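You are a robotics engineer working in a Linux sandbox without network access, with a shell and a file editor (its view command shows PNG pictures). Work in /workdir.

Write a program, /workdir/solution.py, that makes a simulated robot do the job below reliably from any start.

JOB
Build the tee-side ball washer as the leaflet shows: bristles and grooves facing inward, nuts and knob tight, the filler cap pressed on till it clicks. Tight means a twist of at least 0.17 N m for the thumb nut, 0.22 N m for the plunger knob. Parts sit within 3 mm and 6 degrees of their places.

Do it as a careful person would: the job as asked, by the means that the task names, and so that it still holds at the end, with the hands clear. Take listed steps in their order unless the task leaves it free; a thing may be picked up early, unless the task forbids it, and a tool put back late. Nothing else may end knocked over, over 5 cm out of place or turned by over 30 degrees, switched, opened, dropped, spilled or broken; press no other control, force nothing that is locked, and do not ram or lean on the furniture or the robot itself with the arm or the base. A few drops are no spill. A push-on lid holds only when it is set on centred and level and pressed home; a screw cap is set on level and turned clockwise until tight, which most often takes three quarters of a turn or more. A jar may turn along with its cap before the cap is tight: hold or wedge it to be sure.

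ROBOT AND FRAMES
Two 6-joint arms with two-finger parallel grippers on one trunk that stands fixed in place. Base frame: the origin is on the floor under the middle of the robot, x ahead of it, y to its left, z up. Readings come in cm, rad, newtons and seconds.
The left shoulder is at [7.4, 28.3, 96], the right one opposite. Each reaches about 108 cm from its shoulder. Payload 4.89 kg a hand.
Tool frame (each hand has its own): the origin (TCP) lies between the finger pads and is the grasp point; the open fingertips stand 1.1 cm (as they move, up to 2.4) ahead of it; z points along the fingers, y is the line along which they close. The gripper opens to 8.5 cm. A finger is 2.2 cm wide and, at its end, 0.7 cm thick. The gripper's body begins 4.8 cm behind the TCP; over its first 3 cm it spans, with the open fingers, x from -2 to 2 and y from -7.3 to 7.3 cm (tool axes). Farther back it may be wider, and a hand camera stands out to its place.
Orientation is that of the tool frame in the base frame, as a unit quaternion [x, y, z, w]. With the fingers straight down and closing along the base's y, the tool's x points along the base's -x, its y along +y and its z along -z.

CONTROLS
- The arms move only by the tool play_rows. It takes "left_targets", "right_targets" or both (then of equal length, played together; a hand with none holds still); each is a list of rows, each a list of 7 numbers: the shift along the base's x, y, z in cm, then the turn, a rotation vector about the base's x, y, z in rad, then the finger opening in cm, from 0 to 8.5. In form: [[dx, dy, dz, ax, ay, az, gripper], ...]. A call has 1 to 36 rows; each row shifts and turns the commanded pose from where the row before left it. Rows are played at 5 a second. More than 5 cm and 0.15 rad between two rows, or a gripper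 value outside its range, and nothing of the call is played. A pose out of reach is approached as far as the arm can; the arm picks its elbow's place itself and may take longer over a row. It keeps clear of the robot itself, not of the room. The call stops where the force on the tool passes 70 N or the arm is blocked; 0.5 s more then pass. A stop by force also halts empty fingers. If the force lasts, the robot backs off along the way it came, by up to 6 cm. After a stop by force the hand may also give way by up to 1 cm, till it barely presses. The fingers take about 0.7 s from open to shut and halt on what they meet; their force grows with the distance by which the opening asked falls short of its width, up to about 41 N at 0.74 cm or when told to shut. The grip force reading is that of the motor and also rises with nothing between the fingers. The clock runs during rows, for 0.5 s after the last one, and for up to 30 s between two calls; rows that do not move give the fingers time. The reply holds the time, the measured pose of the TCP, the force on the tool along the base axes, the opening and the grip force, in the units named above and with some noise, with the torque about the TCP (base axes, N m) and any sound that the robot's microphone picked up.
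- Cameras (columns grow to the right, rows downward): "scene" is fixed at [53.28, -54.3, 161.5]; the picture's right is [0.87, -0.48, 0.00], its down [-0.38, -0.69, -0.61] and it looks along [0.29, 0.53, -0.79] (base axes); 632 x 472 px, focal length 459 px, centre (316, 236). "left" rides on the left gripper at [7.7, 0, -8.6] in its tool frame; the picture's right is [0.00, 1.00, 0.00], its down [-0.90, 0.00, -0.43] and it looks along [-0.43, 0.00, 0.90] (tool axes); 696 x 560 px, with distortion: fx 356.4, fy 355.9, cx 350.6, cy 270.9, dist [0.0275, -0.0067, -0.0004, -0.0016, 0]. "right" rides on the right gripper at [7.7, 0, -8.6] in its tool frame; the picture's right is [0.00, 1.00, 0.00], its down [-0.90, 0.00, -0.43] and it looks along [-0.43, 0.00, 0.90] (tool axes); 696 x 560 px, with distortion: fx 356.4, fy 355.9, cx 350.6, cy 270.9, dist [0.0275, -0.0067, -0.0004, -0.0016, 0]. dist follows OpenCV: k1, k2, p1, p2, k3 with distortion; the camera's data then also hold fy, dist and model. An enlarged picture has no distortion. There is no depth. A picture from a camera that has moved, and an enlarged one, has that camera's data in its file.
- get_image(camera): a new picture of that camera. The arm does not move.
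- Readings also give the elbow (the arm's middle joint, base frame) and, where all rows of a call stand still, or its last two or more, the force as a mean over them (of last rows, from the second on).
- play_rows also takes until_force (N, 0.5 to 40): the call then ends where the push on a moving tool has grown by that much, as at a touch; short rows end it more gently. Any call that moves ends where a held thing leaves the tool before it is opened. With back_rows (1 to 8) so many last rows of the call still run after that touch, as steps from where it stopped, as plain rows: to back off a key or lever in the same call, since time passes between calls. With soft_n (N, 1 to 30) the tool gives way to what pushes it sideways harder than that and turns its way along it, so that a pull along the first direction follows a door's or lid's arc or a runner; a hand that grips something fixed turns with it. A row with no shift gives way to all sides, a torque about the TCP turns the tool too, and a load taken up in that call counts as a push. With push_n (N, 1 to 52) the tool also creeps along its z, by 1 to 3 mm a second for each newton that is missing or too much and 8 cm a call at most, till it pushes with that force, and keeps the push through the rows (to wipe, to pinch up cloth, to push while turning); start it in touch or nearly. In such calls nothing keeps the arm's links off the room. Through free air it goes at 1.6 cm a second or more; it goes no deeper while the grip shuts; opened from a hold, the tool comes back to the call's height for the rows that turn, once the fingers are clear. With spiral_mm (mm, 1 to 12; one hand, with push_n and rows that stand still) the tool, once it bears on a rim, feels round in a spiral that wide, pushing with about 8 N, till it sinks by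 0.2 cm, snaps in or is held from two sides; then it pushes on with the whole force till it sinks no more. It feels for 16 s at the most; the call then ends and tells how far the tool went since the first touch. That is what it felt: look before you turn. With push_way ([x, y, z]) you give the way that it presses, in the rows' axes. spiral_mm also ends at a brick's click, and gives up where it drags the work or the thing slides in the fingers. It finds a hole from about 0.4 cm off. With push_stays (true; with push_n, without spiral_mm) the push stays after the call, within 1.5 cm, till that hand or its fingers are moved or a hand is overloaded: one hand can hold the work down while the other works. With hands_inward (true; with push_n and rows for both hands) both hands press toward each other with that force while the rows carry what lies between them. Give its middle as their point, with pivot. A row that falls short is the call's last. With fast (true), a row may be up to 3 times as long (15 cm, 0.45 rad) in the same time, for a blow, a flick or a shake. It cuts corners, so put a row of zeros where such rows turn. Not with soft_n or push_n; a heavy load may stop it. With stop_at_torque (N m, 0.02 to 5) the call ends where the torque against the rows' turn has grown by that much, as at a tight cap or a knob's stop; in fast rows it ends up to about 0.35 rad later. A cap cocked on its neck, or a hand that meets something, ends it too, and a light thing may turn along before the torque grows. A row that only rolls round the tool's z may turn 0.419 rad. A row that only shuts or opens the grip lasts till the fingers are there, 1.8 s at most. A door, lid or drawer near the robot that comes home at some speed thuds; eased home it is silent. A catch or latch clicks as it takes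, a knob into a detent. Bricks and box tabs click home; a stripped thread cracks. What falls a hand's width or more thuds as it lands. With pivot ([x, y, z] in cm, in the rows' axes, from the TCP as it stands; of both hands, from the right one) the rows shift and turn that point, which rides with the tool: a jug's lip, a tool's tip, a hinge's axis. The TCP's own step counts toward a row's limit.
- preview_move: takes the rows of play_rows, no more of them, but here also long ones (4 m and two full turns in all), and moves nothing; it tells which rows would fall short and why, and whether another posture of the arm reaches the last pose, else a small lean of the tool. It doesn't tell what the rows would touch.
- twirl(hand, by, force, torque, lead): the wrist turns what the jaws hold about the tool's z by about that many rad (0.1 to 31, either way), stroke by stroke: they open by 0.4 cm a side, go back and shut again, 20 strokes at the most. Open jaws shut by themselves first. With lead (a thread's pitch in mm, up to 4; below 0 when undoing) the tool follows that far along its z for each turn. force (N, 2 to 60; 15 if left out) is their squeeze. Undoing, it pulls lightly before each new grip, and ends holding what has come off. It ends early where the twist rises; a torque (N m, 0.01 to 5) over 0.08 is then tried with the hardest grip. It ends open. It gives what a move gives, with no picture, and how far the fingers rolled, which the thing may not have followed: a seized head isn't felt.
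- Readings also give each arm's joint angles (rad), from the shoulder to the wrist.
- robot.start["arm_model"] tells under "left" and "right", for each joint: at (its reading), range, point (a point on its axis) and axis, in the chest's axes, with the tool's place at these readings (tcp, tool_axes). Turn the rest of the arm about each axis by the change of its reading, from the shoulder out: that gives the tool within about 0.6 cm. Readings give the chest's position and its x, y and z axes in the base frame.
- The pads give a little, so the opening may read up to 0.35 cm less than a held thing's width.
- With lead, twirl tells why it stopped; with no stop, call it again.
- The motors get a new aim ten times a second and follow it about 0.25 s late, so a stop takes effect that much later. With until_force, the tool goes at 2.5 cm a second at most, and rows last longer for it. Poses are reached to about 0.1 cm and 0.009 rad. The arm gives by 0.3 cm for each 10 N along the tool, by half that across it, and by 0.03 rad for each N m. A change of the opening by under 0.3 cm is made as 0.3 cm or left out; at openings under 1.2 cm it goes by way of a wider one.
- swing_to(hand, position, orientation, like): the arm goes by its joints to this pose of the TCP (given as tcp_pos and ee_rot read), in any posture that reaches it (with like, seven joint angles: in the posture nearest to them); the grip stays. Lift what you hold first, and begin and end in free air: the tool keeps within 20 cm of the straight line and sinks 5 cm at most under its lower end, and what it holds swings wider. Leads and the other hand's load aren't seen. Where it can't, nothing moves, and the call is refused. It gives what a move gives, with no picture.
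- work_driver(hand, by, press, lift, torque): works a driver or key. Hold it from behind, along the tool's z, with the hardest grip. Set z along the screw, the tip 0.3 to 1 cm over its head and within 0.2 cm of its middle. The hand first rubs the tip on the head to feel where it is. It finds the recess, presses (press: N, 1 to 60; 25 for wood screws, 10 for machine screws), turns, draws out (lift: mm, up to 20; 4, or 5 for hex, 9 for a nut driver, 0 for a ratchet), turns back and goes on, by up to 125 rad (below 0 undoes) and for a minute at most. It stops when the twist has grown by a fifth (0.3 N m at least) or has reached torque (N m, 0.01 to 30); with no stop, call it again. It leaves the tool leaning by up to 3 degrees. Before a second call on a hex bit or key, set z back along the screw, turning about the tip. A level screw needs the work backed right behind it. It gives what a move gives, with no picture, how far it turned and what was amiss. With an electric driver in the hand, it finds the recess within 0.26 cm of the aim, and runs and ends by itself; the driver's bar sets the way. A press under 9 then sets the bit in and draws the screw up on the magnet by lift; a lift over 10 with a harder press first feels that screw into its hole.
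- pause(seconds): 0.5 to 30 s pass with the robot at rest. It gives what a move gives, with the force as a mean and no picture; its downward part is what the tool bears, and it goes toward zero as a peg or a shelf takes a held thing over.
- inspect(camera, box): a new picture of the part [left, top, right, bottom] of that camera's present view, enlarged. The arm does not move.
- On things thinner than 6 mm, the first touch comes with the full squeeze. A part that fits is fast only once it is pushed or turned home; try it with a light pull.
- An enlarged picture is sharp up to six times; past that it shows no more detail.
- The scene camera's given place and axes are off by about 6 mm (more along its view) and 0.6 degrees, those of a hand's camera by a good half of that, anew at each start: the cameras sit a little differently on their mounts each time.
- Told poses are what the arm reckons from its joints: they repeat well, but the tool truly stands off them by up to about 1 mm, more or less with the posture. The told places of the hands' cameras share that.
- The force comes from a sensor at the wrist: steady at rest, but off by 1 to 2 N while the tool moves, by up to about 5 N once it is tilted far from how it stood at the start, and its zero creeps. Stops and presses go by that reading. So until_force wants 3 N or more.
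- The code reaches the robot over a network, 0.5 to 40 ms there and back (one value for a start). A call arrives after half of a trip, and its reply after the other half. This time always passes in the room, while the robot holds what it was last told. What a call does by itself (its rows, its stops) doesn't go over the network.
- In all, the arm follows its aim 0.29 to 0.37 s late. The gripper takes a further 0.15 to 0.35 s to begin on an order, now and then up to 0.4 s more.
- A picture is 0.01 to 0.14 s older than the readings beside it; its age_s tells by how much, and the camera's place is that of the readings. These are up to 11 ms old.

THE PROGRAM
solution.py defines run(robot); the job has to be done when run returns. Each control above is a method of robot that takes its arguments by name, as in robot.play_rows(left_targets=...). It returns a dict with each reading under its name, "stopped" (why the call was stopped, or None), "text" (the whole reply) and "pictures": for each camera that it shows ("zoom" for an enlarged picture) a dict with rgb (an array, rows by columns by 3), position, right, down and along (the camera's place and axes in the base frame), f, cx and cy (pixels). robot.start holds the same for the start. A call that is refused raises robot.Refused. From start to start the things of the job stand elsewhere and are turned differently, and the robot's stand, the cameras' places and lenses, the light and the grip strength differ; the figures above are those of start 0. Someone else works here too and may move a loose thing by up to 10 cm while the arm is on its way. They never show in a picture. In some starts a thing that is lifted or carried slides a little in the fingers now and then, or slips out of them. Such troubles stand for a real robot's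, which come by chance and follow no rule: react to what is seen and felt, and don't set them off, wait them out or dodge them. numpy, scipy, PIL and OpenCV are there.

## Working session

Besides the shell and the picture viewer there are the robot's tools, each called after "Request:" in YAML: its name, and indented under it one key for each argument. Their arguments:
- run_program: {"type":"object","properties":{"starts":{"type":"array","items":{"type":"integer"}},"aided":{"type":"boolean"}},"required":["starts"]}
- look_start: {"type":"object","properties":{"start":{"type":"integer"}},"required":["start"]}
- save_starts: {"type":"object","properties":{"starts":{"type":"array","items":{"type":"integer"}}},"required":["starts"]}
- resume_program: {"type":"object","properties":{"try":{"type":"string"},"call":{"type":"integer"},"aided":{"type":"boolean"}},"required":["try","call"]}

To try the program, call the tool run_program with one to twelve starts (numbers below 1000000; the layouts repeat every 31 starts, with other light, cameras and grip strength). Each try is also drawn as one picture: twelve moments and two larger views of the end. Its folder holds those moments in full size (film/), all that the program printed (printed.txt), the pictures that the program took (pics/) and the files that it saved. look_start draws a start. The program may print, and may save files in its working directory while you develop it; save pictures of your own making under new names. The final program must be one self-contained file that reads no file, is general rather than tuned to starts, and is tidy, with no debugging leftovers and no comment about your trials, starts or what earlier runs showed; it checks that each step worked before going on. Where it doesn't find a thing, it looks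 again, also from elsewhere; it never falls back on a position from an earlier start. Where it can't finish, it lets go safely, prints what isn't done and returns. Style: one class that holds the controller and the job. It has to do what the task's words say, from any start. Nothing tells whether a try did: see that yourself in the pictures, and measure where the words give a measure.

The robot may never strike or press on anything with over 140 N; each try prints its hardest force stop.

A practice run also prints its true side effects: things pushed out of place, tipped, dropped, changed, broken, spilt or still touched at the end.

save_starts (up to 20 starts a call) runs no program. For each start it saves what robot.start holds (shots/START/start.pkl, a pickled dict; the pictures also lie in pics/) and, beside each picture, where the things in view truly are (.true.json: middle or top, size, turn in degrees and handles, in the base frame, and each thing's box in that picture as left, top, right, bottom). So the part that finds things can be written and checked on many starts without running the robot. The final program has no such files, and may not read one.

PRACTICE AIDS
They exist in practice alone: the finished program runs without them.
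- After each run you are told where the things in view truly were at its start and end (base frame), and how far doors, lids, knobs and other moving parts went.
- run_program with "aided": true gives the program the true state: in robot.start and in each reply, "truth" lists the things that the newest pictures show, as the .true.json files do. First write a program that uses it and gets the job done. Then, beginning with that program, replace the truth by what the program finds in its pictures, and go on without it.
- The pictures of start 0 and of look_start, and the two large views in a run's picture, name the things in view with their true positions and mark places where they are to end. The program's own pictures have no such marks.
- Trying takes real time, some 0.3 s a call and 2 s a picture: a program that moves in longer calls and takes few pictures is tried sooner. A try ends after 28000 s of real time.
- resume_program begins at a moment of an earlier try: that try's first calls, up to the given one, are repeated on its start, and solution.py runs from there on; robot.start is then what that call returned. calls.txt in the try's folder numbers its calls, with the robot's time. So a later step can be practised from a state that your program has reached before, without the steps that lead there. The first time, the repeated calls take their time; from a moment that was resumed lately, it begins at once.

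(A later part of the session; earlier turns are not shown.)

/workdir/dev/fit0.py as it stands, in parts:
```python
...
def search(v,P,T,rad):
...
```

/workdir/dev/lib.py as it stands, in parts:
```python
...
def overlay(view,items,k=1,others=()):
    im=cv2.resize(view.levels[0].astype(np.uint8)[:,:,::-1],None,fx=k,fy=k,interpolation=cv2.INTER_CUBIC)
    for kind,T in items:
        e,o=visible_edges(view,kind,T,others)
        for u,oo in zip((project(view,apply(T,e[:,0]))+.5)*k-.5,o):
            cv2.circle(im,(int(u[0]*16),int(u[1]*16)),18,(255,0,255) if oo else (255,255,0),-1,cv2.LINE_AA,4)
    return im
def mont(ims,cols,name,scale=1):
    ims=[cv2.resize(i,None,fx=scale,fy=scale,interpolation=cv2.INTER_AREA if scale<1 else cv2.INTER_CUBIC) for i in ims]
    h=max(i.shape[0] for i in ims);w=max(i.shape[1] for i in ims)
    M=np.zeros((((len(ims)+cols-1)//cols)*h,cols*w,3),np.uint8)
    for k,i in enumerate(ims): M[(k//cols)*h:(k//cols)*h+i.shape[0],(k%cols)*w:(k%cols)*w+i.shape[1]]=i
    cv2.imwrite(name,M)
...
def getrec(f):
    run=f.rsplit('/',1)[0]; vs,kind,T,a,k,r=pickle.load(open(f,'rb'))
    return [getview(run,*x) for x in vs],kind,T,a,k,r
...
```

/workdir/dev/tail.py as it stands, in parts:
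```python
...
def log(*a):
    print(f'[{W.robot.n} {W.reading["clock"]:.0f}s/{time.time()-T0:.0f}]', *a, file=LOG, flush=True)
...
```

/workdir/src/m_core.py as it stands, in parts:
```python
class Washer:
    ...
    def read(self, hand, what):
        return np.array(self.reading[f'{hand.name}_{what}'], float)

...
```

```bash
cd /workdir; cat > dev/L <<'E'
#!/bin/bash
awk -v a=$2 -v b=$3 '{n=substr($1,2)+0} n>=a&&n<=b' /workdir/runs/$1*/log.txt | grep -v "SAVED\|EXC in" | sed -E 's/^\[([0-9]+) [0-9]+s\/[0-9]+\] +/\1 /; s/  +/ /g; s/([0-9]\.[0-9]{3})[0-9]+/\1/g' | cut -c1-${4:-190}
E
chmod +x dev/L; dev/L 021_start5 40 52 150| head -20; python - <<'E'
exec(open('/workdir/dev/lib.py').read())
ims=[]
V,kind,T,a,k,r=getrec('runs/021_start5/fit_40_cover.pkl'); ims.append(cv2.resize(overlay(V[0],[(kind,r.pose)]),(496,400)))
V,kind,T,a,k,r=getrec('runs/021_start5/fit_250_tub.pkl'); ims.append(cv2.resize(overlay(V[0],[(kind,r.pose)]),(496,400)))
V,kind,T,a,k,r=getrec('runs/021_start0/rec_333_paddle.pkl'); ims+= [cv2.resize(overlay(v,[]),(496,400)) for v in V]
mont(ims,4,'pics/m.png')
E
sed -n 236,246p runs/021_start5/calls.txt
```

```text
40 fit cover 40 [ 73.17 -11.29 74. ] y96.3 f0.06 n195 d [-0.08 -0.05 0. ] [ 0. 0.3 -0.9]
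40 TROUBLE RuntimeError('the cover is not where it was') @ take < bring_near < bring_tub_near
48 stock 3.6s [44, 45, 47, 48] tub [86.6 8.2 81.5] -23/0; block [90.6 30.7 76. ] -103/0; cover [66.5 -8.7 75.6] 95/0; gasket [91.9 -8.4 75. ] 5/6; kno
48 stand [86.602 8.237] -> [70.5 4.5] ['cover'] cost 5.3 0.0s
236 435.8 s play_rows
237 438.5 s play_rows
238 438.5 s inspect
239 441.0 s play_rows
240 442.8 s play_rows
241 443.7 s play_rows
242 447.1 s play_rows
243 447.1 s inspect
244 447.1 s inspect
245 449.6 s play_rows
246 449.7 s inspect
```

View /workdir/pics/m.png

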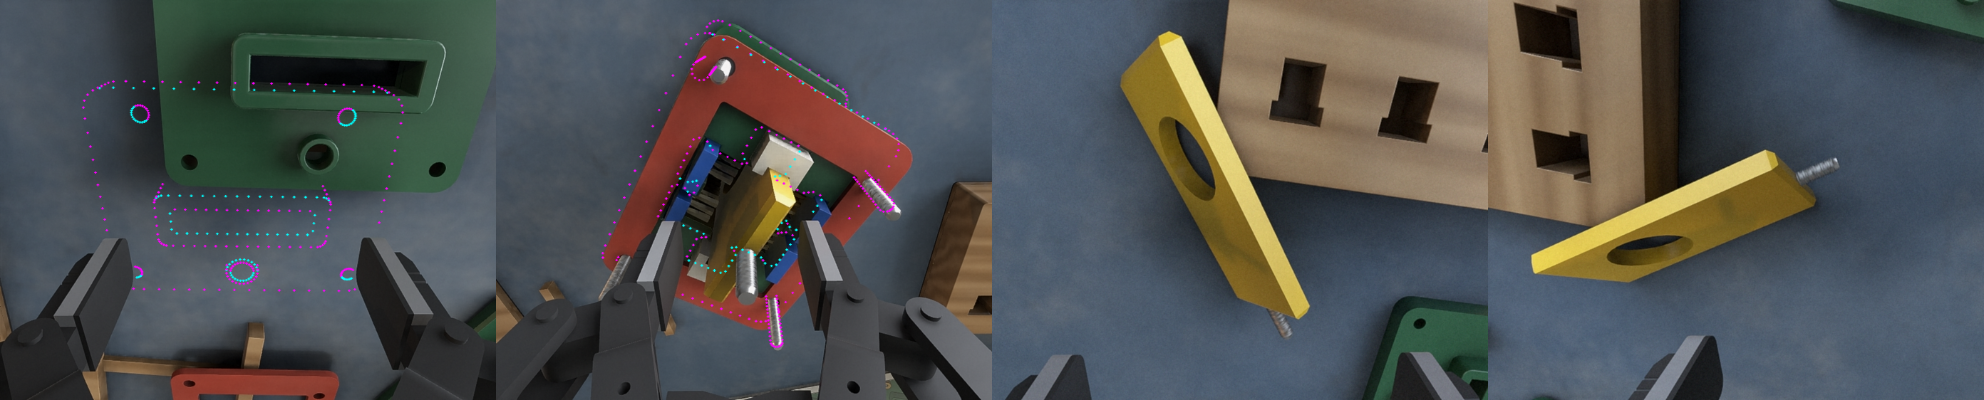

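```bash
cd /workdir; dev/L 021_start7 340 440 230 | grep -v "fit \|in_hand\|twirl\|gauge" | head -48; echo; dev/L 021_start9 440 560 230 | grep "STEP\|recog\|picks" | grep -v None | tail -14
```

```text
340 took nut [99.0, -24.29, 79.23] F [-1.5, -0.4, -1.5] T [0.01, -0.24, -0.04] op 2.12 gf 20.7 
341 load TRUE-EST [-0.03 0.07 -0.04] yaw 96.0 tilt 0 (est -0.3 0.2)
349 recognise nut [347, 349] [ 89.55 -33.54 74.08] yaw 0.2 tilt 0.0 found 0.96 n 126 cr 1.00 ev 0.61 ov 0.73 0.5s
349 picks nut right tool [ 89.55 -33.54 76.68] yaw -179.8 tilt 180.0 w 2.28 op 4.279 cost 1.2 then {'seat': '[66.35 2.4 87.8 ] yaw 31.8 tilt 0.0', 'height': 0.0, 'cost': 1.19} 1.0s
354 took nut [89.61, -33.58, 79.19] F [-0.1, 0.2, -1.2] T [-0.06, -0.01, -0.02] op 2.12 gf 20.9 
355 load TRUE-EST [-0.06 0.09 -0.01] yaw 67.0 tilt 0 (est 0.1 0.1)
357 load TRUE-EST [-0.13 0.06 -0.01] yaw 99.0 tilt 1 (est 32.0 0.6)
361 > rows r until_force=5 [66.38, 2.37, 91.81] F [-0.1, -0.1, 0.4] T [-0.03, 0.01, -0.02] op 2.12 gf 21.0 stopped in row 10 TOUCH 
366 > rows r until_force=5 [66.32, 2.36, 91.82] F [0.2, -0.4, 0.5] T [0.03, 0.03, 0.0] op 2.12 gf 21.2 stopped in row 10 TOUCH 
369 > rows r until_force=5 [66.47, 2.33, 91.82] F [-0.2, 0.6, 0.0] T [-0.12, -0.03, 0.0] op 2.12 gf 21.0 stopped in row 10 TOUCH 
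372 > rows r until_force=5 [66.29, 2.47, 91.82] F [-0.4, 0.4, 0.5] T [-0.09, -0.03, 0.0] op 2.12 gf 21.0 stopped in row 10 TOUCH 
376 > rows r until_force=5 [66.46, 2.45, 91.11] F [-0.5, 0.3, 0.1] T [-0.04, -0.06, 0.01] op 2.12 gf 20.8 stopped in row 4 TOUCH 
395 STEP nut
399 recognise nut [397, 399] [ 92.65 -13.49 74.77] yaw 135.1 tilt 62.7 found 0.84 n 146 cr 0.65 ev 0.45 ov 0.79 0.8s
399 picks nut None 0.1s
399 picks nut right tool [ 92.66 -13.49 77.03] yaw -131.7 tilt 164.0 w 2.28 op 3.479 cost 15.0 then {'rest': '[ 89.07 -33.49 75.14] yaw 78.3 tilt 90.0', 'lift': 0.0, 'cost': 13.25} 0.5s
404 took nut [92.62, -13.48, 79.48] F [-0.8, -0.3, -1.9] T [0.03, -0.12, -0.03] op 2.12 gf 20.9 
405 load TRUE-EST [0.01 0.06 0.01] yaw -30.0 tilt 61 (est 135.4 61.9)
413 recognise nut [411, 413] [ 89.06 -33.51 75.12] yaw 79.0 tilt 90.0 found 0.87 n 141 cr 0.87 ev 0.55 ov 0.70 0.5s
413 picks nut None 0.1s
413 picks nut right tool [ 89.69 -33.63 77.18] yaw 169.0 tilt 180.0 w 2.28 op 4.279 cost 12.1 then {'rest': '[ 89.07 -33.5 75.14] yaw 79.0 tilt 90.0', 'lift': 0.0, 'cost': 12.06} 0.2s
419 took nut [89.66, -33.61, 79.59] F [-0.1, -0.4, -1.3] T [0.01, 0.01, -0.01] op 2.12 gf 20.9 
420 load TRUE-EST [ 0.1 0.09 -0.06] yaw -101.0 tilt 90 (est 79.2 89.8)
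428 recognise nut [426, 428] [ 89.1 -33.5 75.1] yaw 79.1 tilt 90.0 found 0.89 n 141 cr 0.85 ev 0.57 ov 0.71 0.5s
428 picks nut None 0.1s
428 picks nut right tool [ 89.73 -33.62 77.18] yaw 169.1 tilt 180.0 w 2.28 op 4.279 cost 12.1 then {'rest': '[ 89.07 -33.5 75.14] yaw 79.1 tilt 90.0', 'lift': 0.0, 'cost': 12.06} 0.2s
434 took nut [89.64, -33.55, 79.68] F [-0.5, -0.1, -1.0] T [-0.02, -0.06, -0.02] op 2.12 gf 20.9 
435 load TRUE-EST [-0.09 0.06 0.09] yaw -100.0 tilt 90 (est 79.7 87.2)

445 picks bumper right tool [ 88.14 -32.87 76.63] yaw -153.3 tilt 176.5 w 2.8 op 4.8 cost 1.0 then {'seat': '[67.42 10.9 89.5 ] yaw 118.1 tilt 0.0', 'height': 0.0, 'cost': 0.45} 0.0s
464 STEP knob
468 recognise knob [466, 468] [ 71.81 -34.88 78.14] yaw -0.6 tilt 179.4 found 0.93 n 169 cr 0.93 ev 0.71 ov 0.91 0.3s
468 picks knob right tool [ 71.26 -35.18 76.48] yaw -150.6 tilt 132.0 w 3.88 op 5.88 cost 10.9 then {'rest': '[76.17 -8.12 75.16] yaw -176.1 tilt 74.0', 'lift': 0.02, 'cost': 8.23} 11.2s
483 recognise knob [481, 483] [75.2 -6.37 78.12] yaw -2.9 tilt 180.0 found 0.96 n 167 cr 0.98 ev 0.75 ov 0.92 0.3s
483 picks knob right tool [74.58 -6.34 76.48] yaw 177.1 tilt 132.0 w 3.88 op 5.88 cost 9.2 then {'rest': '[76.1 -8.15 75.16] yaw 117.1 tilt 74.0', 'lift': 0.02, 'cost': 6.51} 11.9s
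497 recognise knob [495, 497] [75.29 -6.34 78.14] yaw -1.1 tilt 180.0 found 0.99 n 169 cr 0.98 ev 0.80 ov 0.92 0.3s
497 picks knob right tool [74.75 -6.64 76.48] yaw -151.1 tilt 132.0 w 3.88 op 5.88 cost 9.1 then {'rest': '[76.15 -8.13 75.16] yaw -176.6 tilt 74.0', 'lift': 0.02, 'cost': 6.52} 13.1s
513 recognise knob [511, 513] [75.27 -6.39 78.11] yaw 0.7 tilt 180.0 found 0.99 n 168 cr 1.00 ev 0.80 ov 0.92 0.3s
513 picks knob right tool [74.68 -6.56 76.48] yaw -164.3 tilt 132.0 w 3.88 op 5.88 cost 9.1 then {'rest': '[76.61 -7.78 75.16] yaw 179.9 tilt 74.0', 'lift': 0.02, 'cost': 6.46} 11.6s
528 recognise knob [526, 528] [76.61 -7.72 75.15] yaw -133.5 tilt 74.0 found 0.99 n 177 cr 1.00 ev 0.78 ov 0.89 0.3s
528 picks knob right tool [74.24 -5.95 77.35] yaw -54.1 tilt 152.2 w 3.88 op 5.88 cost 2.8 then {'rest': '[75.2 -6.4 74. ] yaw 136.5 tilt 0.0', 'lift': 0.0, 'cost': 0.41} 4.9s
543 recognise knob [541, 543] [75.35 -6.35 74. ] yaw 1.6 tilt 0.0 found 1.00 n 107 cr 0.00 ev 0.45 ov 0.92 0.3s
543 picks knob left tool [75.35 -6.35 77.88] yaw -178.4 tilt 180.0 w 3.88 op 5.88 cost 0.1 then {'seat': '[67.38 10.93 90.4 ] yaw -17.2 tilt 0.0', 'height': 0.0, 'cost': 0.01} 0.1s
```

```bash
cd /workdir; cat > dev/loads.py <<'E'
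import sys,re,glob
import numpy as np
allr={}
for d in sorted(sum([glob.glob(a) for a in sys.argv[1:]],[])):
    L=open(d+'/log.txt').read().split('\n'); gf=[]
    for i,l in enumerate(L):
        if ' took ' in l: gf.append(float(re.search(r'gf ([\d.]+)',l)[1]))
        m=re.search(r'load TRUE-EST \[(.*?)\] yaw (\S+) tilt (\S+) \(est (\S+) (\S+)\)',l)
        if m:
            e=np.array(m[1].split(),float); f=re.search(r'fit (\w+) (\d+) .* f([\d.]+) n(\d+)',L[i-2]) or re.search(r'fit (\w+) (\d+) .* f([\d.]+) n(\d+)',L[i-3])
            if not f: continue
            allr.setdefault(f[1],[]).append((*e,float(f[3])))
            if abs(e).max()>0.22 or float(f[3])<0.8 or abs(float(m[3])-float(m[5]))>2.5: print(d[5:],f[1],f[2],'f',f[3],'n',f[4],e,'tilt',m[3],m[5],re.search(r'op \S+',L[i-1])[0])
    print(d[5:],'gf',np.median(gf),min(gf))
for k,v in allr.items(): v=np.array(v); print(k,len(v),'rms',np.sqrt(np.median(v[:,:3]**2,0)).round(2),'found',np.percentile(v[:,3],[5,25,50]).round(2))
E
python dev/loads.py 'runs/021*'
```

```text
021_start0 rail 166 f 0.98 n 64 [ 0.04 -0.08 -0.25] tilt 1 0.7 op 1.6
021_start0 paddle 201 f 0.74 n 50 [ 0.03 -0.13 -1.67] tilt 0 0.6 op 0.74
021_start0 paddle 203 f 0.73 n 55 [ 0.64 -0.18 -1.88] tilt 1 8.7 op 0.74
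021_start0 gf 40.7 40.4
021_start1 gf 19.8 19.2
021_start2 strip 94 f 1.00 n 42 [ 0.12 -0.01 -0.25] tilt 0 0.8 op 0.68
021_start2 strip 112 f 0.95 n 43 [ 0.13 -0.04 -0.27] tilt 0 1.0 op 0.68
021_start2 nut 427 f 0.55 n 40 [-0.1  -0.04  0.09] tilt 0 0.7 op 2.12
021_start2 gf 29.8 29.3
021_start3 gf 24.8 24.2
021_start4 gf 27.9 27.6
021_start5 gf 34.9 34.3
021_start6 gasket 190 f 0.57 n 108 [ 0.32 -0.03 -0.3 ] tilt 7 6.2 op 2.34
021_start6 gf 21.6 21.2
021_start7 rail 160 f 0.69 n 71 [-0.02 -0.01 -0.1 ] tilt 0 0.6 op 1.6
021_start7 gasket 228 f 0.79 n 105 [-0.   -0.   -0.14] tilt 1 0.9 op 2.37
021_start7 nut 420 f 0.69 n 58 [ 0.1   0.09 -0.06] tilt 90 89.8 op 2.12
021_start7 nut 435 f 0.66 n 58 [-0.09  0.06  0.09] tilt 90 87.2 op 2.12
021_start7 nut 449 f 0.74 n 57 [ 0.04  0.1  -0.06] tilt 90 89.8 op 2.12
021_start7 nut 466 f 0.74 n 58 [ 0.13  0.1  -0.03] tilt 90 89.8 op 2.12
021_start7 nut 480 f 0.67 n 58 [ 0.06  0.11 -0.14] tilt 90 89.7 op 2.12
021_start7 nut 503 f 0.72 n 58 [ 0.11  0.11 -0.11] tilt 90 89.8 op 2.12
021_start7 nut 520 f 0.69 n 58 [ 0.07  0.13 -0.06] tilt 90 89.7 op 2.12
021_start7 nut 537 f 0.76 n 58 [ 0.1   0.04 -0.1 ] tilt 89 89.6 op 2.12
021_start7 nut 552 f 0.74 n 57 [ 0.07  0.11 -0.1 ] tilt 90 89.7 op 2.12
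021_start7 nut 566 f 0.69 n 58 [ 0.09  0.12 -0.03] tilt 90 89.7 op 2.12
021_start7 nut 581 f 0.71 n 58 [ 0.02  0.06 -0.03] tilt 90 89.7 op 2.12
021_start7 nut 604 f 0.71 n 58 [ 0.09  0.14 -0.12] tilt 90 89.7 op 2.12
021_start7 nut 621 f 0.72 n 58 [ 0.02  0.06 -0.1 ] tilt 90 89.9 op 2.12
021_start7 nut 638 f 0.76 n 58 [ 0.03  0.11 -0.03] tilt 90 89.7 op 2.12
021_start7 nut 652 f 0.72 n 58 [ 0.04  0.07 -0.11] tilt 90 89.7 op 2.12
021_start7 nut 668 f 0.74 n 58 [ 0.03  0.12 -0.04] tilt 90 89.8 op 2.12
021_start7 nut 683 f 0.71 n 58 [ 0.03  0.09 -0.06] tilt 90 89.7 op 2.12
021_start7 nut 707 f 0.74 n 58 [ 0.09  0.11 -0.07] tilt 90 89.7 op 2.12
021_start7 nut 722 f 0.69 n 58 [ 0.05  0.04 -0.03] tilt 90 89.7 op 2.12
021_start7 nut 736 f 0.69 n 58 [ 0.03  0.14 -0.04] tilt 90 89.8 op 2.12
021_start7 nut 751 f 0.72 n 58 [ 0.06  0.08 -0.04] tilt 90 89.7 op 2.12
021_start7 nut 765 f 0.72 n 58 [ 0.09  0.12 -0.06] tilt 90 89.7 op 2.12
021_start7 nut 782 f 0.69 n 58 [ 0.04  0.08 -0.11] tilt 90 89.7 op 2.12
021_start7 nut 805 f 0.67 n 58 [ 0.1   0.1  -0.06] tilt 90 89.7 op 2.12
021_start7 nut 819 f 0.69 n 58 [ 0.05  0.06 -0.09] tilt 90 89.8 op 2.12
021_start7 nut 836 f 0.74 n 58 [ 0.05  0.14 -0.03] tilt 90 89.7 op 2.12
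021_start7 nut 851 f 0.67 n 58 [ 0.1   0.1  -0.09] tilt 90 89.7 op 2.12
021_start7 nut 866 f 0.71 n 58 [ 0.04  0.06 -0.07] tilt 90 89.7 op 2.12
021_start7 nut 880 f 0.67 n 58 [ 0.05  0.08 -0.05] tilt 90 89.7 op 2.12
021_start7 nut 904 f 0.67 n 58 [ 0.04  0.16 -0.05] tilt 90 89.8 op 2.12
021_start7 nut 919 f 0.71 n 58 [ 0.06  0.04 -0.11] tilt 90 89.7 op 2.12
021_start7 nut 933 f 0.67 n 58 [ 0.05  0.11 -0.05] tilt 90 89.8 op 2.12
021_start7 nut 947 f 0.67 n 58 [ 0.04  0.1  -0.12] tilt 90 86.6 op 2.12
021_start7 nut 961 f 0.71 n 58 [ 0.04  0.06 -0.12] tilt 90 89.7 op 2.12
021_start7 nut 975 f 0.70 n 57 [ 0.08  0.12 -0.07] tilt 90 89.7 op 2.12
021_start7 nut 998 f 0.67 n 58 [-0.06  0.03  0.01] tilt 90 86.6 op 2.12
021_start7 nut 1012 f 0.67 n 58 [ 0.06  0.04 -0.12] tilt 90 89.7 op 2.12
021_start7 nut 1027 f 0.69 n 58 [ 0.1   0.06 -0.05] tilt 90 89.7 op 2.12
021_start7 nut 1042 f 0.67 n 58 [ 0.1   0.1  -0.13] tilt 90 89.8 op 2.12
021_start7 nut 1059 f 0.71 n 58 [ 0.13  0.05 -0.08] tilt 90 89.7 op 2.12
021_start7 nut 1073 f 0.67 n 58 [ 0.07  0.11 -0.04] tilt 90 89.8 op 2.12
021_start7 nut 1096 f 0.67 n 58 [ 0.07  0.1  -0.04] tilt 90 89.7 op 2.12
021_start7 nut 1110 f 0.67 n 58 [ 0.11  0.13 -0.06] tilt 90 89.7 op 2.12
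021_start7 nut 1124 f 0.67 n 58 [ 0.15  0.06 -0.06] tilt 90 89.7 op 2.12
021_start7 nut 1138 f 0.69 n 58 [ 0.01  0.13 -0.12] tilt 90 89.7 op 2.12
021_start7 nut 1152 f 0.67 n 58 [ 0.01  0.1  -0.01] tilt 90 89.7 op 2.12
021_start7 nut 1166 f 0.72 n 58 [ 0.09  0.04 -0.04] tilt 90 89.7 op 2.12
021_start7 gf 20.9 19.9
021_start8 gf 22.8 22.5
021_start9 cover 218 f 0.70 n 182 [-0.02  0.03 -0.08] tilt 0 0.3 op 7.6
021_start9 bumper 453 f 0.91 n 55 [ 0.04 -0.03 -0.08] tilt 0 3.1 op 2.77
021_start9 bumper 455 f 0.93 n 55 [-0.01 -0.05 -0.04] tilt 3 0.4 op 2.77
021_start9 gf 20.9 20.3
cover 24 rms [0.03 0.03 0.04] found [0.81 0.86 0.9 ]
nut 119 rms [0.06 0.06 0.04] found [0.67 0.71 0.9 ]
strip 80 rms [0.04 0.05 0.02] found [0.92 1.   1.  ]
rail 40 rms [0.04 0.04 0.02] found [0.86 0.95 0.98]
paddle 20 rms [0.04 0.09 0.06] found [0.74 0.9  0.96]
gasket 18 rms [0.03 0.05 0.08] found [0.76 0.87 0.92]
bumper 15 rms [0.02 0.06 0.02] found [0.92 0.98 1.  ]
knob 20 rms [0.05 0.04 0.04] found [0.89 0.96 0.98]
```

```bash
cd /workdir && ls && wc -l src/* && cat dev/build.sh && cat src/a_geometry.py
```

```text
__pycache__
dev
pics
runs
shots
solution.py
src
start0
  321 src/a_geometry.py
  161 src/b_vision.py
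  271 src/c_find.py
  124 src/d_arm.py
  155 src/e_plan.py
  300 src/m_core.py
  394 src/n_job.py
   95 src/o_run.py
 1821 total
#!/bin/bash
cd /workdir; cat $(ls src/[a-y]_*.py) ${1:+dev/tail.py dev/$1} > solution.py; python -m py_compile solution.py && wc -l solution.py
"""Builds the tee-side ball washer.

Every part has a small solid model. The hand cameras find a part by its colour, a fit of the
model's edges gives its pose, and a planner picks a grasp that suits both the place where the
part lies and the place where it belongs. Lengths are in cm, poses are 4 x 4 matrices.
"""
from types import SimpleNamespace as Record

import cv2
import numpy as np
from scipy.ndimage import gaussian_filter1d
from scipy.spatial import ConvexHull
from scipy.spatial.transform import Rotation

X, Y, Z = np.eye(3)
BENCH = 74.0                                    # height of the bench top


# ---------------------------------------------------------------- poses

def pose(at=(0, 0, 0), turn=(0, 0, 0)):
    """A pose from a place and a rotation vector or matrix."""
    T = np.eye(4)
    T[:3, :3] = turn if np.ndim(turn) == 2 else cv2.Rodrigues(np.array(turn, float))[0]
    T[:3, 3] = at
    return T


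def level(x, y, z, degrees=0.0):
    return pose((x, y, z), Z * np.radians(degrees))


def unit(v):
    return v / (np.linalg.norm(v, axis=-1, keepdims=True) + 1e-12)


def frame(at, z, y):
    """The pose with this z axis and its y axis as near as can be to y."""
    z = unit(np.array(z, float))
    x = unit(np.cross(y, z))
    return pose(at, np.array([x, np.cross(z, x), z]).T)


def inverse(T):
    return pose(-T[:3, 3] @ T[:3, :3], T[:3, :3].T)


def apply(T, points):
    return np.asarray(points, float) @ T[:3, :3].T + T[:3, 3]


def shifted(T, by):
    return pose(T[:3, 3] + by, T[:3, :3])


def turned(T, turn, about):
    R = pose(turn=turn)[:3, :3]
    return pose(about + R @ (T[:3, 3] - about), R @ T[:3, :3])


def turn_between(A, B):
    return Rotation.from_matrix(B[:3, :3] @ A[:3, :3].T).as_rotvec()


def angle(a, b):
    return float(np.degrees(np.arccos(np.clip(unit(a) @ unit(b), -1, 1))))


def swing(a, b):
    """The shortest turn that takes direction a to direction b."""
    return unit(np.cross(a, b)) * np.radians(angle(a, b))


def yaw_of(T):
    return float(np.degrees(np.arctan2(T[1, 0], T[0, 0])))


# ---------------------------------------------------------------- solid models

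def oblong(hx, hy, r=0.0, at=(0, 0)):
    """A rectangle with round corners, counter-clockwise."""
    points = []
    for k, (sx, sy) in enumerate(((1, 1), (-1, 1), (-1, -1), (1, -1))):
        for a in (k + np.linspace(0, 1, 6 if r else 1)) * np.pi / 2:
            points.append((sx * (hx - r) + r * np.cos(a), sy * (hy - r) + r * np.sin(a)))
    return np.array(points) + at


def circle(r, at=(0, 0), sides=24):
    a = np.arange(sides) * 2 * np.pi / sides
    return np.c_[np.cos(a), np.sin(a)] * r * (1 + 3.3 / sides ** 2) + at


def ring(outline, z):
    return np.c_[outline, np.full(len(outline), z)]


def edge_samples(a, b, normal_1, normal_2, step):
    """Points along the edges a-b, each with its direction and the normals of both faces."""
    rows = [np.zeros((0, 4, 3))]
    for p, q, m, n in zip(a, b, np.broadcast_to(normal_1, a.shape), np.broadcast_to(normal_2, a.shape)):
        count = int(np.clip(round(np.linalg.norm(q - p) / step), 1, 14))
        rows.append([[p + (q - p) * (i + 0.5) / count, unit(q - p), m, n] for i in range(count)])
    return np.concatenate(rows)


def convex(corners):
    hull = ConvexHull(corners)
    middle = corners.mean(0)
    return Record(corners=corners[hull.vertices], planes=np.unique(hull.equations.round(6), axis=0),
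                  middle=middle, radius=np.linalg.norm(corners - middle, axis=1).max())


def skin(solid, step=0.4):
    """Points on the surface of a convex solid."""
    low, high = solid.corners.min(0), solid.corners.max(0)
    axes = [np.linspace(a, b, int((b - a) / step) + 2) for a, b in zip(low, high)]
    grid = np.stack(np.meshgrid(*axes), -1).reshape(-1, 3)
    depth = grid @ solid.planes[:, :3].T + solid.planes[:, 3]
    outside, nearest = depth.max(1), solid.planes[depth.argmax(1), :3]
    near = (outside > -0.5 * step) & (outside < 0.6 * step)
    return (grid - outside[:, None] * nearest)[near]


def loft(rings, step, ends=(True, True), colour=None, solid=True):
    """A body through rings that rise one above the other."""
    rings = np.array(rings, float)
    onward = np.roll(rings, -1, 1)
    walls = unit(np.cross(onward[:-1] - rings[:-1], rings[1:] - rings[:-1]))
    faces = [-Z, *walls, Z]
    edges = [edge_samples(rings[i], onward[i], faces[i], faces[i + 1], step)
             for i in range(0 if ends[0] else 1, len(rings) - (0 if ends[1] else 1))]
    edges += [edge_samples(rings[i], rings[i + 1], np.roll(wall, 1, 0), wall, step)
              for i, wall in enumerate(walls)]
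    solids = [convex(rings.reshape(-1, 3))] if solid else []
    for each in solids:
        each.colour = colour
    return Record(edges=np.concatenate(edges), solids=solids)


def prism(outline, z0, z1, step, **options):
    return loft([ring(outline, z0), ring(outline, z1)], step, **options)


def lathe(profile, step, at=(0, 0), sides=24, **options):
    return loft([ring(circle(r, at, sides), z) for r, z in profile], step, **options)


def filler(outline, z0, z1, colour=None):
    """A solid without edges of its own."""
    return Record(edges=np.zeros((0, 4, 3)), solids=prism(outline, z0, z1, 9, colour=colour).solids)


def mouth(outline, z, facing, step):
    """The rim of a hole in a face that looks up (facing 1) or down (-1)."""
    a = ring(outline, z)
    b = np.roll(a, -1, 0)
    return Record(edges=edge_samples(a, b, facing * Z, unit(np.cross(Z, b - a)), step), solids=[])


def moved(piece, T):
    edges = piece.edges @ T[:3, :3].T
    edges[:, 0] += T[:3, 3]
    solids = [convex(apply(T, solid.corners)) for solid in piece.solids]
    for new, old in zip(solids, piece.solids):
        new.colour = old.colour
    return Record(edges=edges, solids=solids)


def model(*pieces):
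    solids = [solid for piece in pieces for solid in piece.solids]
    corners = np.concatenate([solid.corners for solid in solids])
    low, high = corners.min(0), corners.max(0)
    cloud = np.concatenate([skin(solid) for solid in solids])
    return Record(edges=np.concatenate([piece.edges for piece in pieces]), solids=solids, corners=corners,
                  middle=(low + high) / 2, half=(high - low) / 2, cloud=cloud,
                  radius=np.linalg.norm(corners - (low + high) / 2, axis=1).max())


def mirrored(quarter):
    """A whole outline from its part in the first quadrant."""
    quarter = np.array(quarter, float)
    half = np.r_[quarter, quarter[::-1] * (-1, 1)]
    return np.r_[half, -half]


FLOOR, FLANGE, STUD_TOP = 1.4, 11.8, 15.1       # heights in the tub
STUDS = ((4.42, 4.37), (-4.42, 4.37), (-5.72, -4.26), (5.72, -4.26))
NECK = (0.0, -3.57)
PLATE = oblong(6.8, 5.45, 1.0)
CAVITY = mirrored([(4.28, 1.18), (2.54, 1.18), (2.54, 0.78), (2.27, 0.78), (2.27, 2.72), (2.53, 2.72),
                   (2.53, 3.54), (0.19, 3.54), (0.19, 2.72), (0.44, 2.72), (0.44, 2.42)])
RAIL = np.array([(0.8, 1.1), (-0.8, 1.1), (-0.8, 0.575), (-0.3, 0.575), (-0.3, -0.575), (-0.8, -0.575),
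                 (-0.8, -1.1), (0.8, -1.1)])
KNOB_HEAD = [(1.1, 1.5), (1.7, 1.9), (1.95, 2.6), (1.8, 3.4), (1.2, 4.0), (0.1, 4.1)]

MODELS = {
    'tub': model(
        prism(oblong(7.5, 6.0, 1.0), 0, 1.0, 0.8, colour='green'),
        filler(oblong(4.9, 4.05, 0.8), 1.0, 11.0, 'green'),
        prism(PLATE, 11.0, FLANGE, 0.4, colour='green'),
        mouth(CAVITY, FLANGE, 1, 0.4),
        *[lathe([(0.3, FLANGE), (0.3, 15.0), (0.22, STUD_TOP)], 0.25, at, 12, ends=(False, True))
          for at in STUDS]),
    'block': model(prism(oblong(11.0, 7.5, 0.5), 0, 4.0, 0.6, colour='wood')),
    'strip': model(
        prism(oblong(1.1, 0.35), 0, 11.6, 0.1, colour='blue'),
        filler(oblong(0.75, 0.75, at=(0, -1.1)), 0.3, 9.6)),
    'rail': model(
        prism(RAIL, 0, 11.6, 0.15, solid=False),
        filler(oblong(0.55, 1.1, at=(0.25, 0)), 0, 11.6, 'white'),
        *[filler(oblong(0.25, 0.2625, at=(-0.55, y)), 0, 11.6, 'white') for y in (-0.8375, 0.8375)]),
    'paddle': model(
        loft([ring(oblong(3.0, 0.5), 0), ring(oblong(3.0, 0.5), 13.7), ring(oblong(2.8, 0.3), 14.1)], 0.15,
             colour='yellow'),
        *[moved(mouth(circle(2.2, (0, 4.8)), 0.5 * side, side, 0.5), pose(turn=X * np.pi / 2))
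          for side in (1, -1)],
        lathe([(0.4, 14.1), (0.4, 16.2), (0.3, 16.3)], 0.25, sides=12, ends=(False, True))),
    'gasket': model(
        prism(PLATE, 0, 0.4, 0.4, solid=False),
        *[mouth(oblong(4.46, 3.67), z, facing, 0.4) for z, facing in ((0, -1), (0.4, 1))],
        *[mouth(circle(0.38, at, 16), z, facing, 0.4) for at in STUDS for z, facing in ((0, -1), (0.4, 1))],
        *[filler(oblong(1.17, 5.45, 1.0, (x, 0)), 0, 0.4, 'red') for x in (-5.63, 5.63)],
        *[filler(oblong(5.8, 0.895, at=(0, y)), 0, 0.4, 'red') for y in (-4.565, 4.565)]),
    'cover': model(
        prism(PLATE, 0, 1.6, 0.4, colour='green'),
        prism(oblong(3.79, 1.3, 0.4), 1.6, 3.2, 0.4, ends=(False, True), colour='green'),
        mouth(oblong(3.15, 0.62), 3.2, 1, 0.4),
        lathe([(0.8, 1.6), (0.8, 2.29)], 0.4, NECK, ends=(False, True), colour='green'),
        mouth(circle(0.59, NECK), 2.29, 1, 0.4),
        *[mouth(circle(0.37, at), 1.6, 1, 0.4) for at in STUDS]),
    'nut': model(
        lathe([(0.7, 0), (0.7, 0.2)], 0.2, sides=32, ends=(True, False), colour='brass'),
        lathe([(1.14, 0.2), (1.14, 1.08)], 0.15, sides=40, colour='brass'),
        mouth(circle(0.34), 1.08, 1, 0.2), mouth(circle(0.34), 0, -1, 0.2)),
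    'cap': model(
        lathe([(1.175, 0), (1.175, 1.13), (1.13, 1.25), (1.0, 1.3)], 0.2, sides=40, colour='black'),
        mouth(circle(0.82), 0, -1, 0.2)),
    'bumper': model(
        loft([ring(oblong(3.8 - c, 1.4 - c, 0.6 - c), z) for c, z in ((0.08, 0), (0, 0.08), (0, 0.82), (0.08, 0.9))],
             0.25, colour='black')),
    'knob': model(
        lathe([(1.1, 0), (1.1, 1.5)], 0.2, sides=32, ends=(True, False), colour='red'),
        lathe(KNOB_HEAD, 0.25, sides=40, ends=(False, False), colour='red'),
        mouth(circle(0.44), 0, -1, 0.2)),
}
RACKED = ([('strip', level(x, 4.25, 0.6)) for x in (7.5, 2.5, -2.5, -7.5)]
          + [('rail', level(x, -4.0, 0.6)) for x in (-4.05, -8.55)] + [('paddle', level(5.0, -4.0, 0.6))])
MODELS['rack'] = model(MODELS['block'], *[moved(MODELS[kind], T) for kind, T in RACKED])


# ---------------------------------------------------------------- the parts and their places

def tipped(*degrees, axes=(X,)):
    return [pose(turn=axis * np.radians(d)) for d in degrees for axis in axes]


def lying(*rolls):
    return [pose(turn=X * np.pi / 2) @ level(0, 0, 0, roll) for roll in rolls]


def grip(at, across, width, depth, cost=0.0):
    """The pads close along across on the point at, their tips up to depth beyond it."""
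    return Record(at=np.array(at, float), across=across, width=width, depth=depth, cost=cost)


def part(name, colour, seen_at, rests=tipped(0), leans=(), twins=(), alike=(), round=False, grips=(),
         entry=0.0, bite=0.7, drop=0.0, lean=0.0, base=None, pitch=0.0, torque=0.0, presses=((0, 0),)):
    """What the job knows of a kind of thing.

    seen_at: the height of its top as it lies; rests: the attitudes in which it can lie; leans: further tips
    when it leans on something; twins: half turns that keep its outline but not its details; alike: half
    turns that change nothing; entry: the height in the tub at which it meets its slot or stud; bite: how far
    below that it is surely on; drop: how far above its seat it may be let go; lean: by how many degrees the
    tool may lean as it puts the part in; base: the part that carries its seat; pitch and torque: of its
    thread; presses: where a fingertip may press it home.
    """
    return Record(name=name, colour=colour, seen_at=seen_at, rests=rests, leans=leans, round=round, grips=grips,
                  twins=[0 * Z, *(np.pi * axis for axis in twins)], alike=[np.pi * axis for axis in alike],
                  entry=entry, bite=bite, drop=drop, lean=lean, base=base, pitch=pitch, torque=torque,
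                  presses=presses)


ASLANT = tipped(-30, -15, 15, 30)
PARTS = {
    'tub': part('tub', 'green', FLANGE, twins=[Z]),
    'rack': part('brush block', 'blue', 11.5),
    'block': part('brush block', 'wood', 4.0, twins=[Z]),
    'strip': part('brush strip', 'blue', 0.8, lying(180, 0, 76, -76), ASLANT, entry=FLANGE, drop=6.0, lean=55,
                  grips=[grip((0, 0, 10.8), Y, 0.7, 0.8), grip((0, 0, 10.8), X, 2.2, 0.8, 1.0)]),
    'rail': part('guide rail', 'white', 1.4, lying(0, 90), ASLANT, [Z], [X], entry=FLANGE, drop=6.0, lean=55,
                 grips=[grip((0, 0, z), across, width, 0.8) for z in (10.8, 0.8)
                        for across, width in ((X, 1.6), (Y, 2.2))]),
    'paddle': part('paddle', 'yellow', 0.8, lying(0), ASLANT, [Y], [Z], entry=FLOOR + 11.6, drop=4.0, lean=55,
                   grips=[grip((0, 0, 12.9), Y, 1.0, 1.0), grip((0, 0, 12.9), X, 6.0, 1.0, 1.0)]),
    'gasket': part('gasket', 'red', 0.8, leans=tipped(-8, 8, axes=(X, Y)), twins=[Z], alike=[Y], entry=STUD_TOP,
                   drop=2.0, lean=45, presses=((0, 4.5), (0, -4.5), (5.6, 0), (-5.6, 0)),
                   grips=[grip((aside, side * 4.565, 0.2), Y, 1.79, 0.2, abs(aside) / 2)
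                          for side in (1, -1) for aside in (0, -2.2, 2.2)]
                   + [grip((side * 5.64, aside, 0.2), X, 2.36, 0.2, 0.5 + abs(aside) / 2)
                      for side in (1, -1) for aside in (0, -1.8, 1.8)]),
    'cover': part('cover', 'green', 1.6, leans=tipped(-10, 10, axes=(X, Y)), twins=[Z], entry=STUD_TOP + 0.2,
                  lean=25, presses=((0, 3.7), (-2.9, -3.7), (2.9, -3.7), (5.6, 0), (-5.6, 0)),
                  grips=[grip((0, 0, 2.5), Y, 2.6, 0.65), grip((0, 0, 2.5), X, 7.58, 0.65, 1.5)]),
    'nut': part('thumb nut', 'brass', 1.2, tipped(0, 90), tipped(15, 30, 60), [X], round=True, entry=STUD_TOP,
                bite=0.45, lean=8, pitch=0.1, torque=0.26, grips=[grip((0, 0, 0.64), Y, 2.28, 0.38)]),
    'cap': part('filler cap', 'black', 1.3, tipped(0, 90), tipped(15, 30, 60), [X], round=True, entry=14.5,
                bite=0.28, lean=8, base='cover', grips=[grip((0, 0, 0.75), Y, 2.4, 0.45)]),
    'bumper': part('bumper', 'black', 1.1, tipped(0, 90), tipped(-36, -18, 18, 36) + tipped(-14, 14, axes=(Y,)),
                   alike=[X, Y, Z], entry=FLOOR + 16.3, lean=12, base='paddle', presses=((2.0, 0), (-2.0, 0)),
                   grips=[grip((x, 0, 0.45), Y, 2.8, 0.33, abs(x)) for x in (0, -1.2, 1.2, -2.4, 2.4)]
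                   + [grip((0, 0, 0.45), X, 7.6, 0.33, 2.0)]),
    'knob': part('knob', 'red', 2.8, tipped(0, 74, 180), tipped(-25, 25), round=True, entry=FLOOR + 16.3,
                 bite=0.5, lean=8, base='paddle', pitch=0.125, torque=0.3, grips=[grip((0, 0, 2.7), Y, 3.88, 1.1)]),
}
STEPS = ([('strip', level(x, y, FLOOR, 0 if y > 0 else 180)) for y in (3.13, -3.13) for x in (1.36, -1.36)]
         + [('rail', level(3.42, 0, FLOOR)), ('rail', level(-3.42, 0, FLOOR, 180)), ('paddle', level(0, 0, FLOOR)),
            ('gasket', level(0, 0, FLANGE)), ('cover', level(0, 0, FLANGE + 0.4))]
         + [('nut', level(*STUDS[k], FLANGE + 2.0)) for k in (0, 2, 1, 3)]
         + [('cap', level(*NECK, FLANGE + 2.0)), ('bumper', level(0, 0, FLOOR + 14.1)),
            ('knob', level(0, 0, FLOOR + 15.0))])
```

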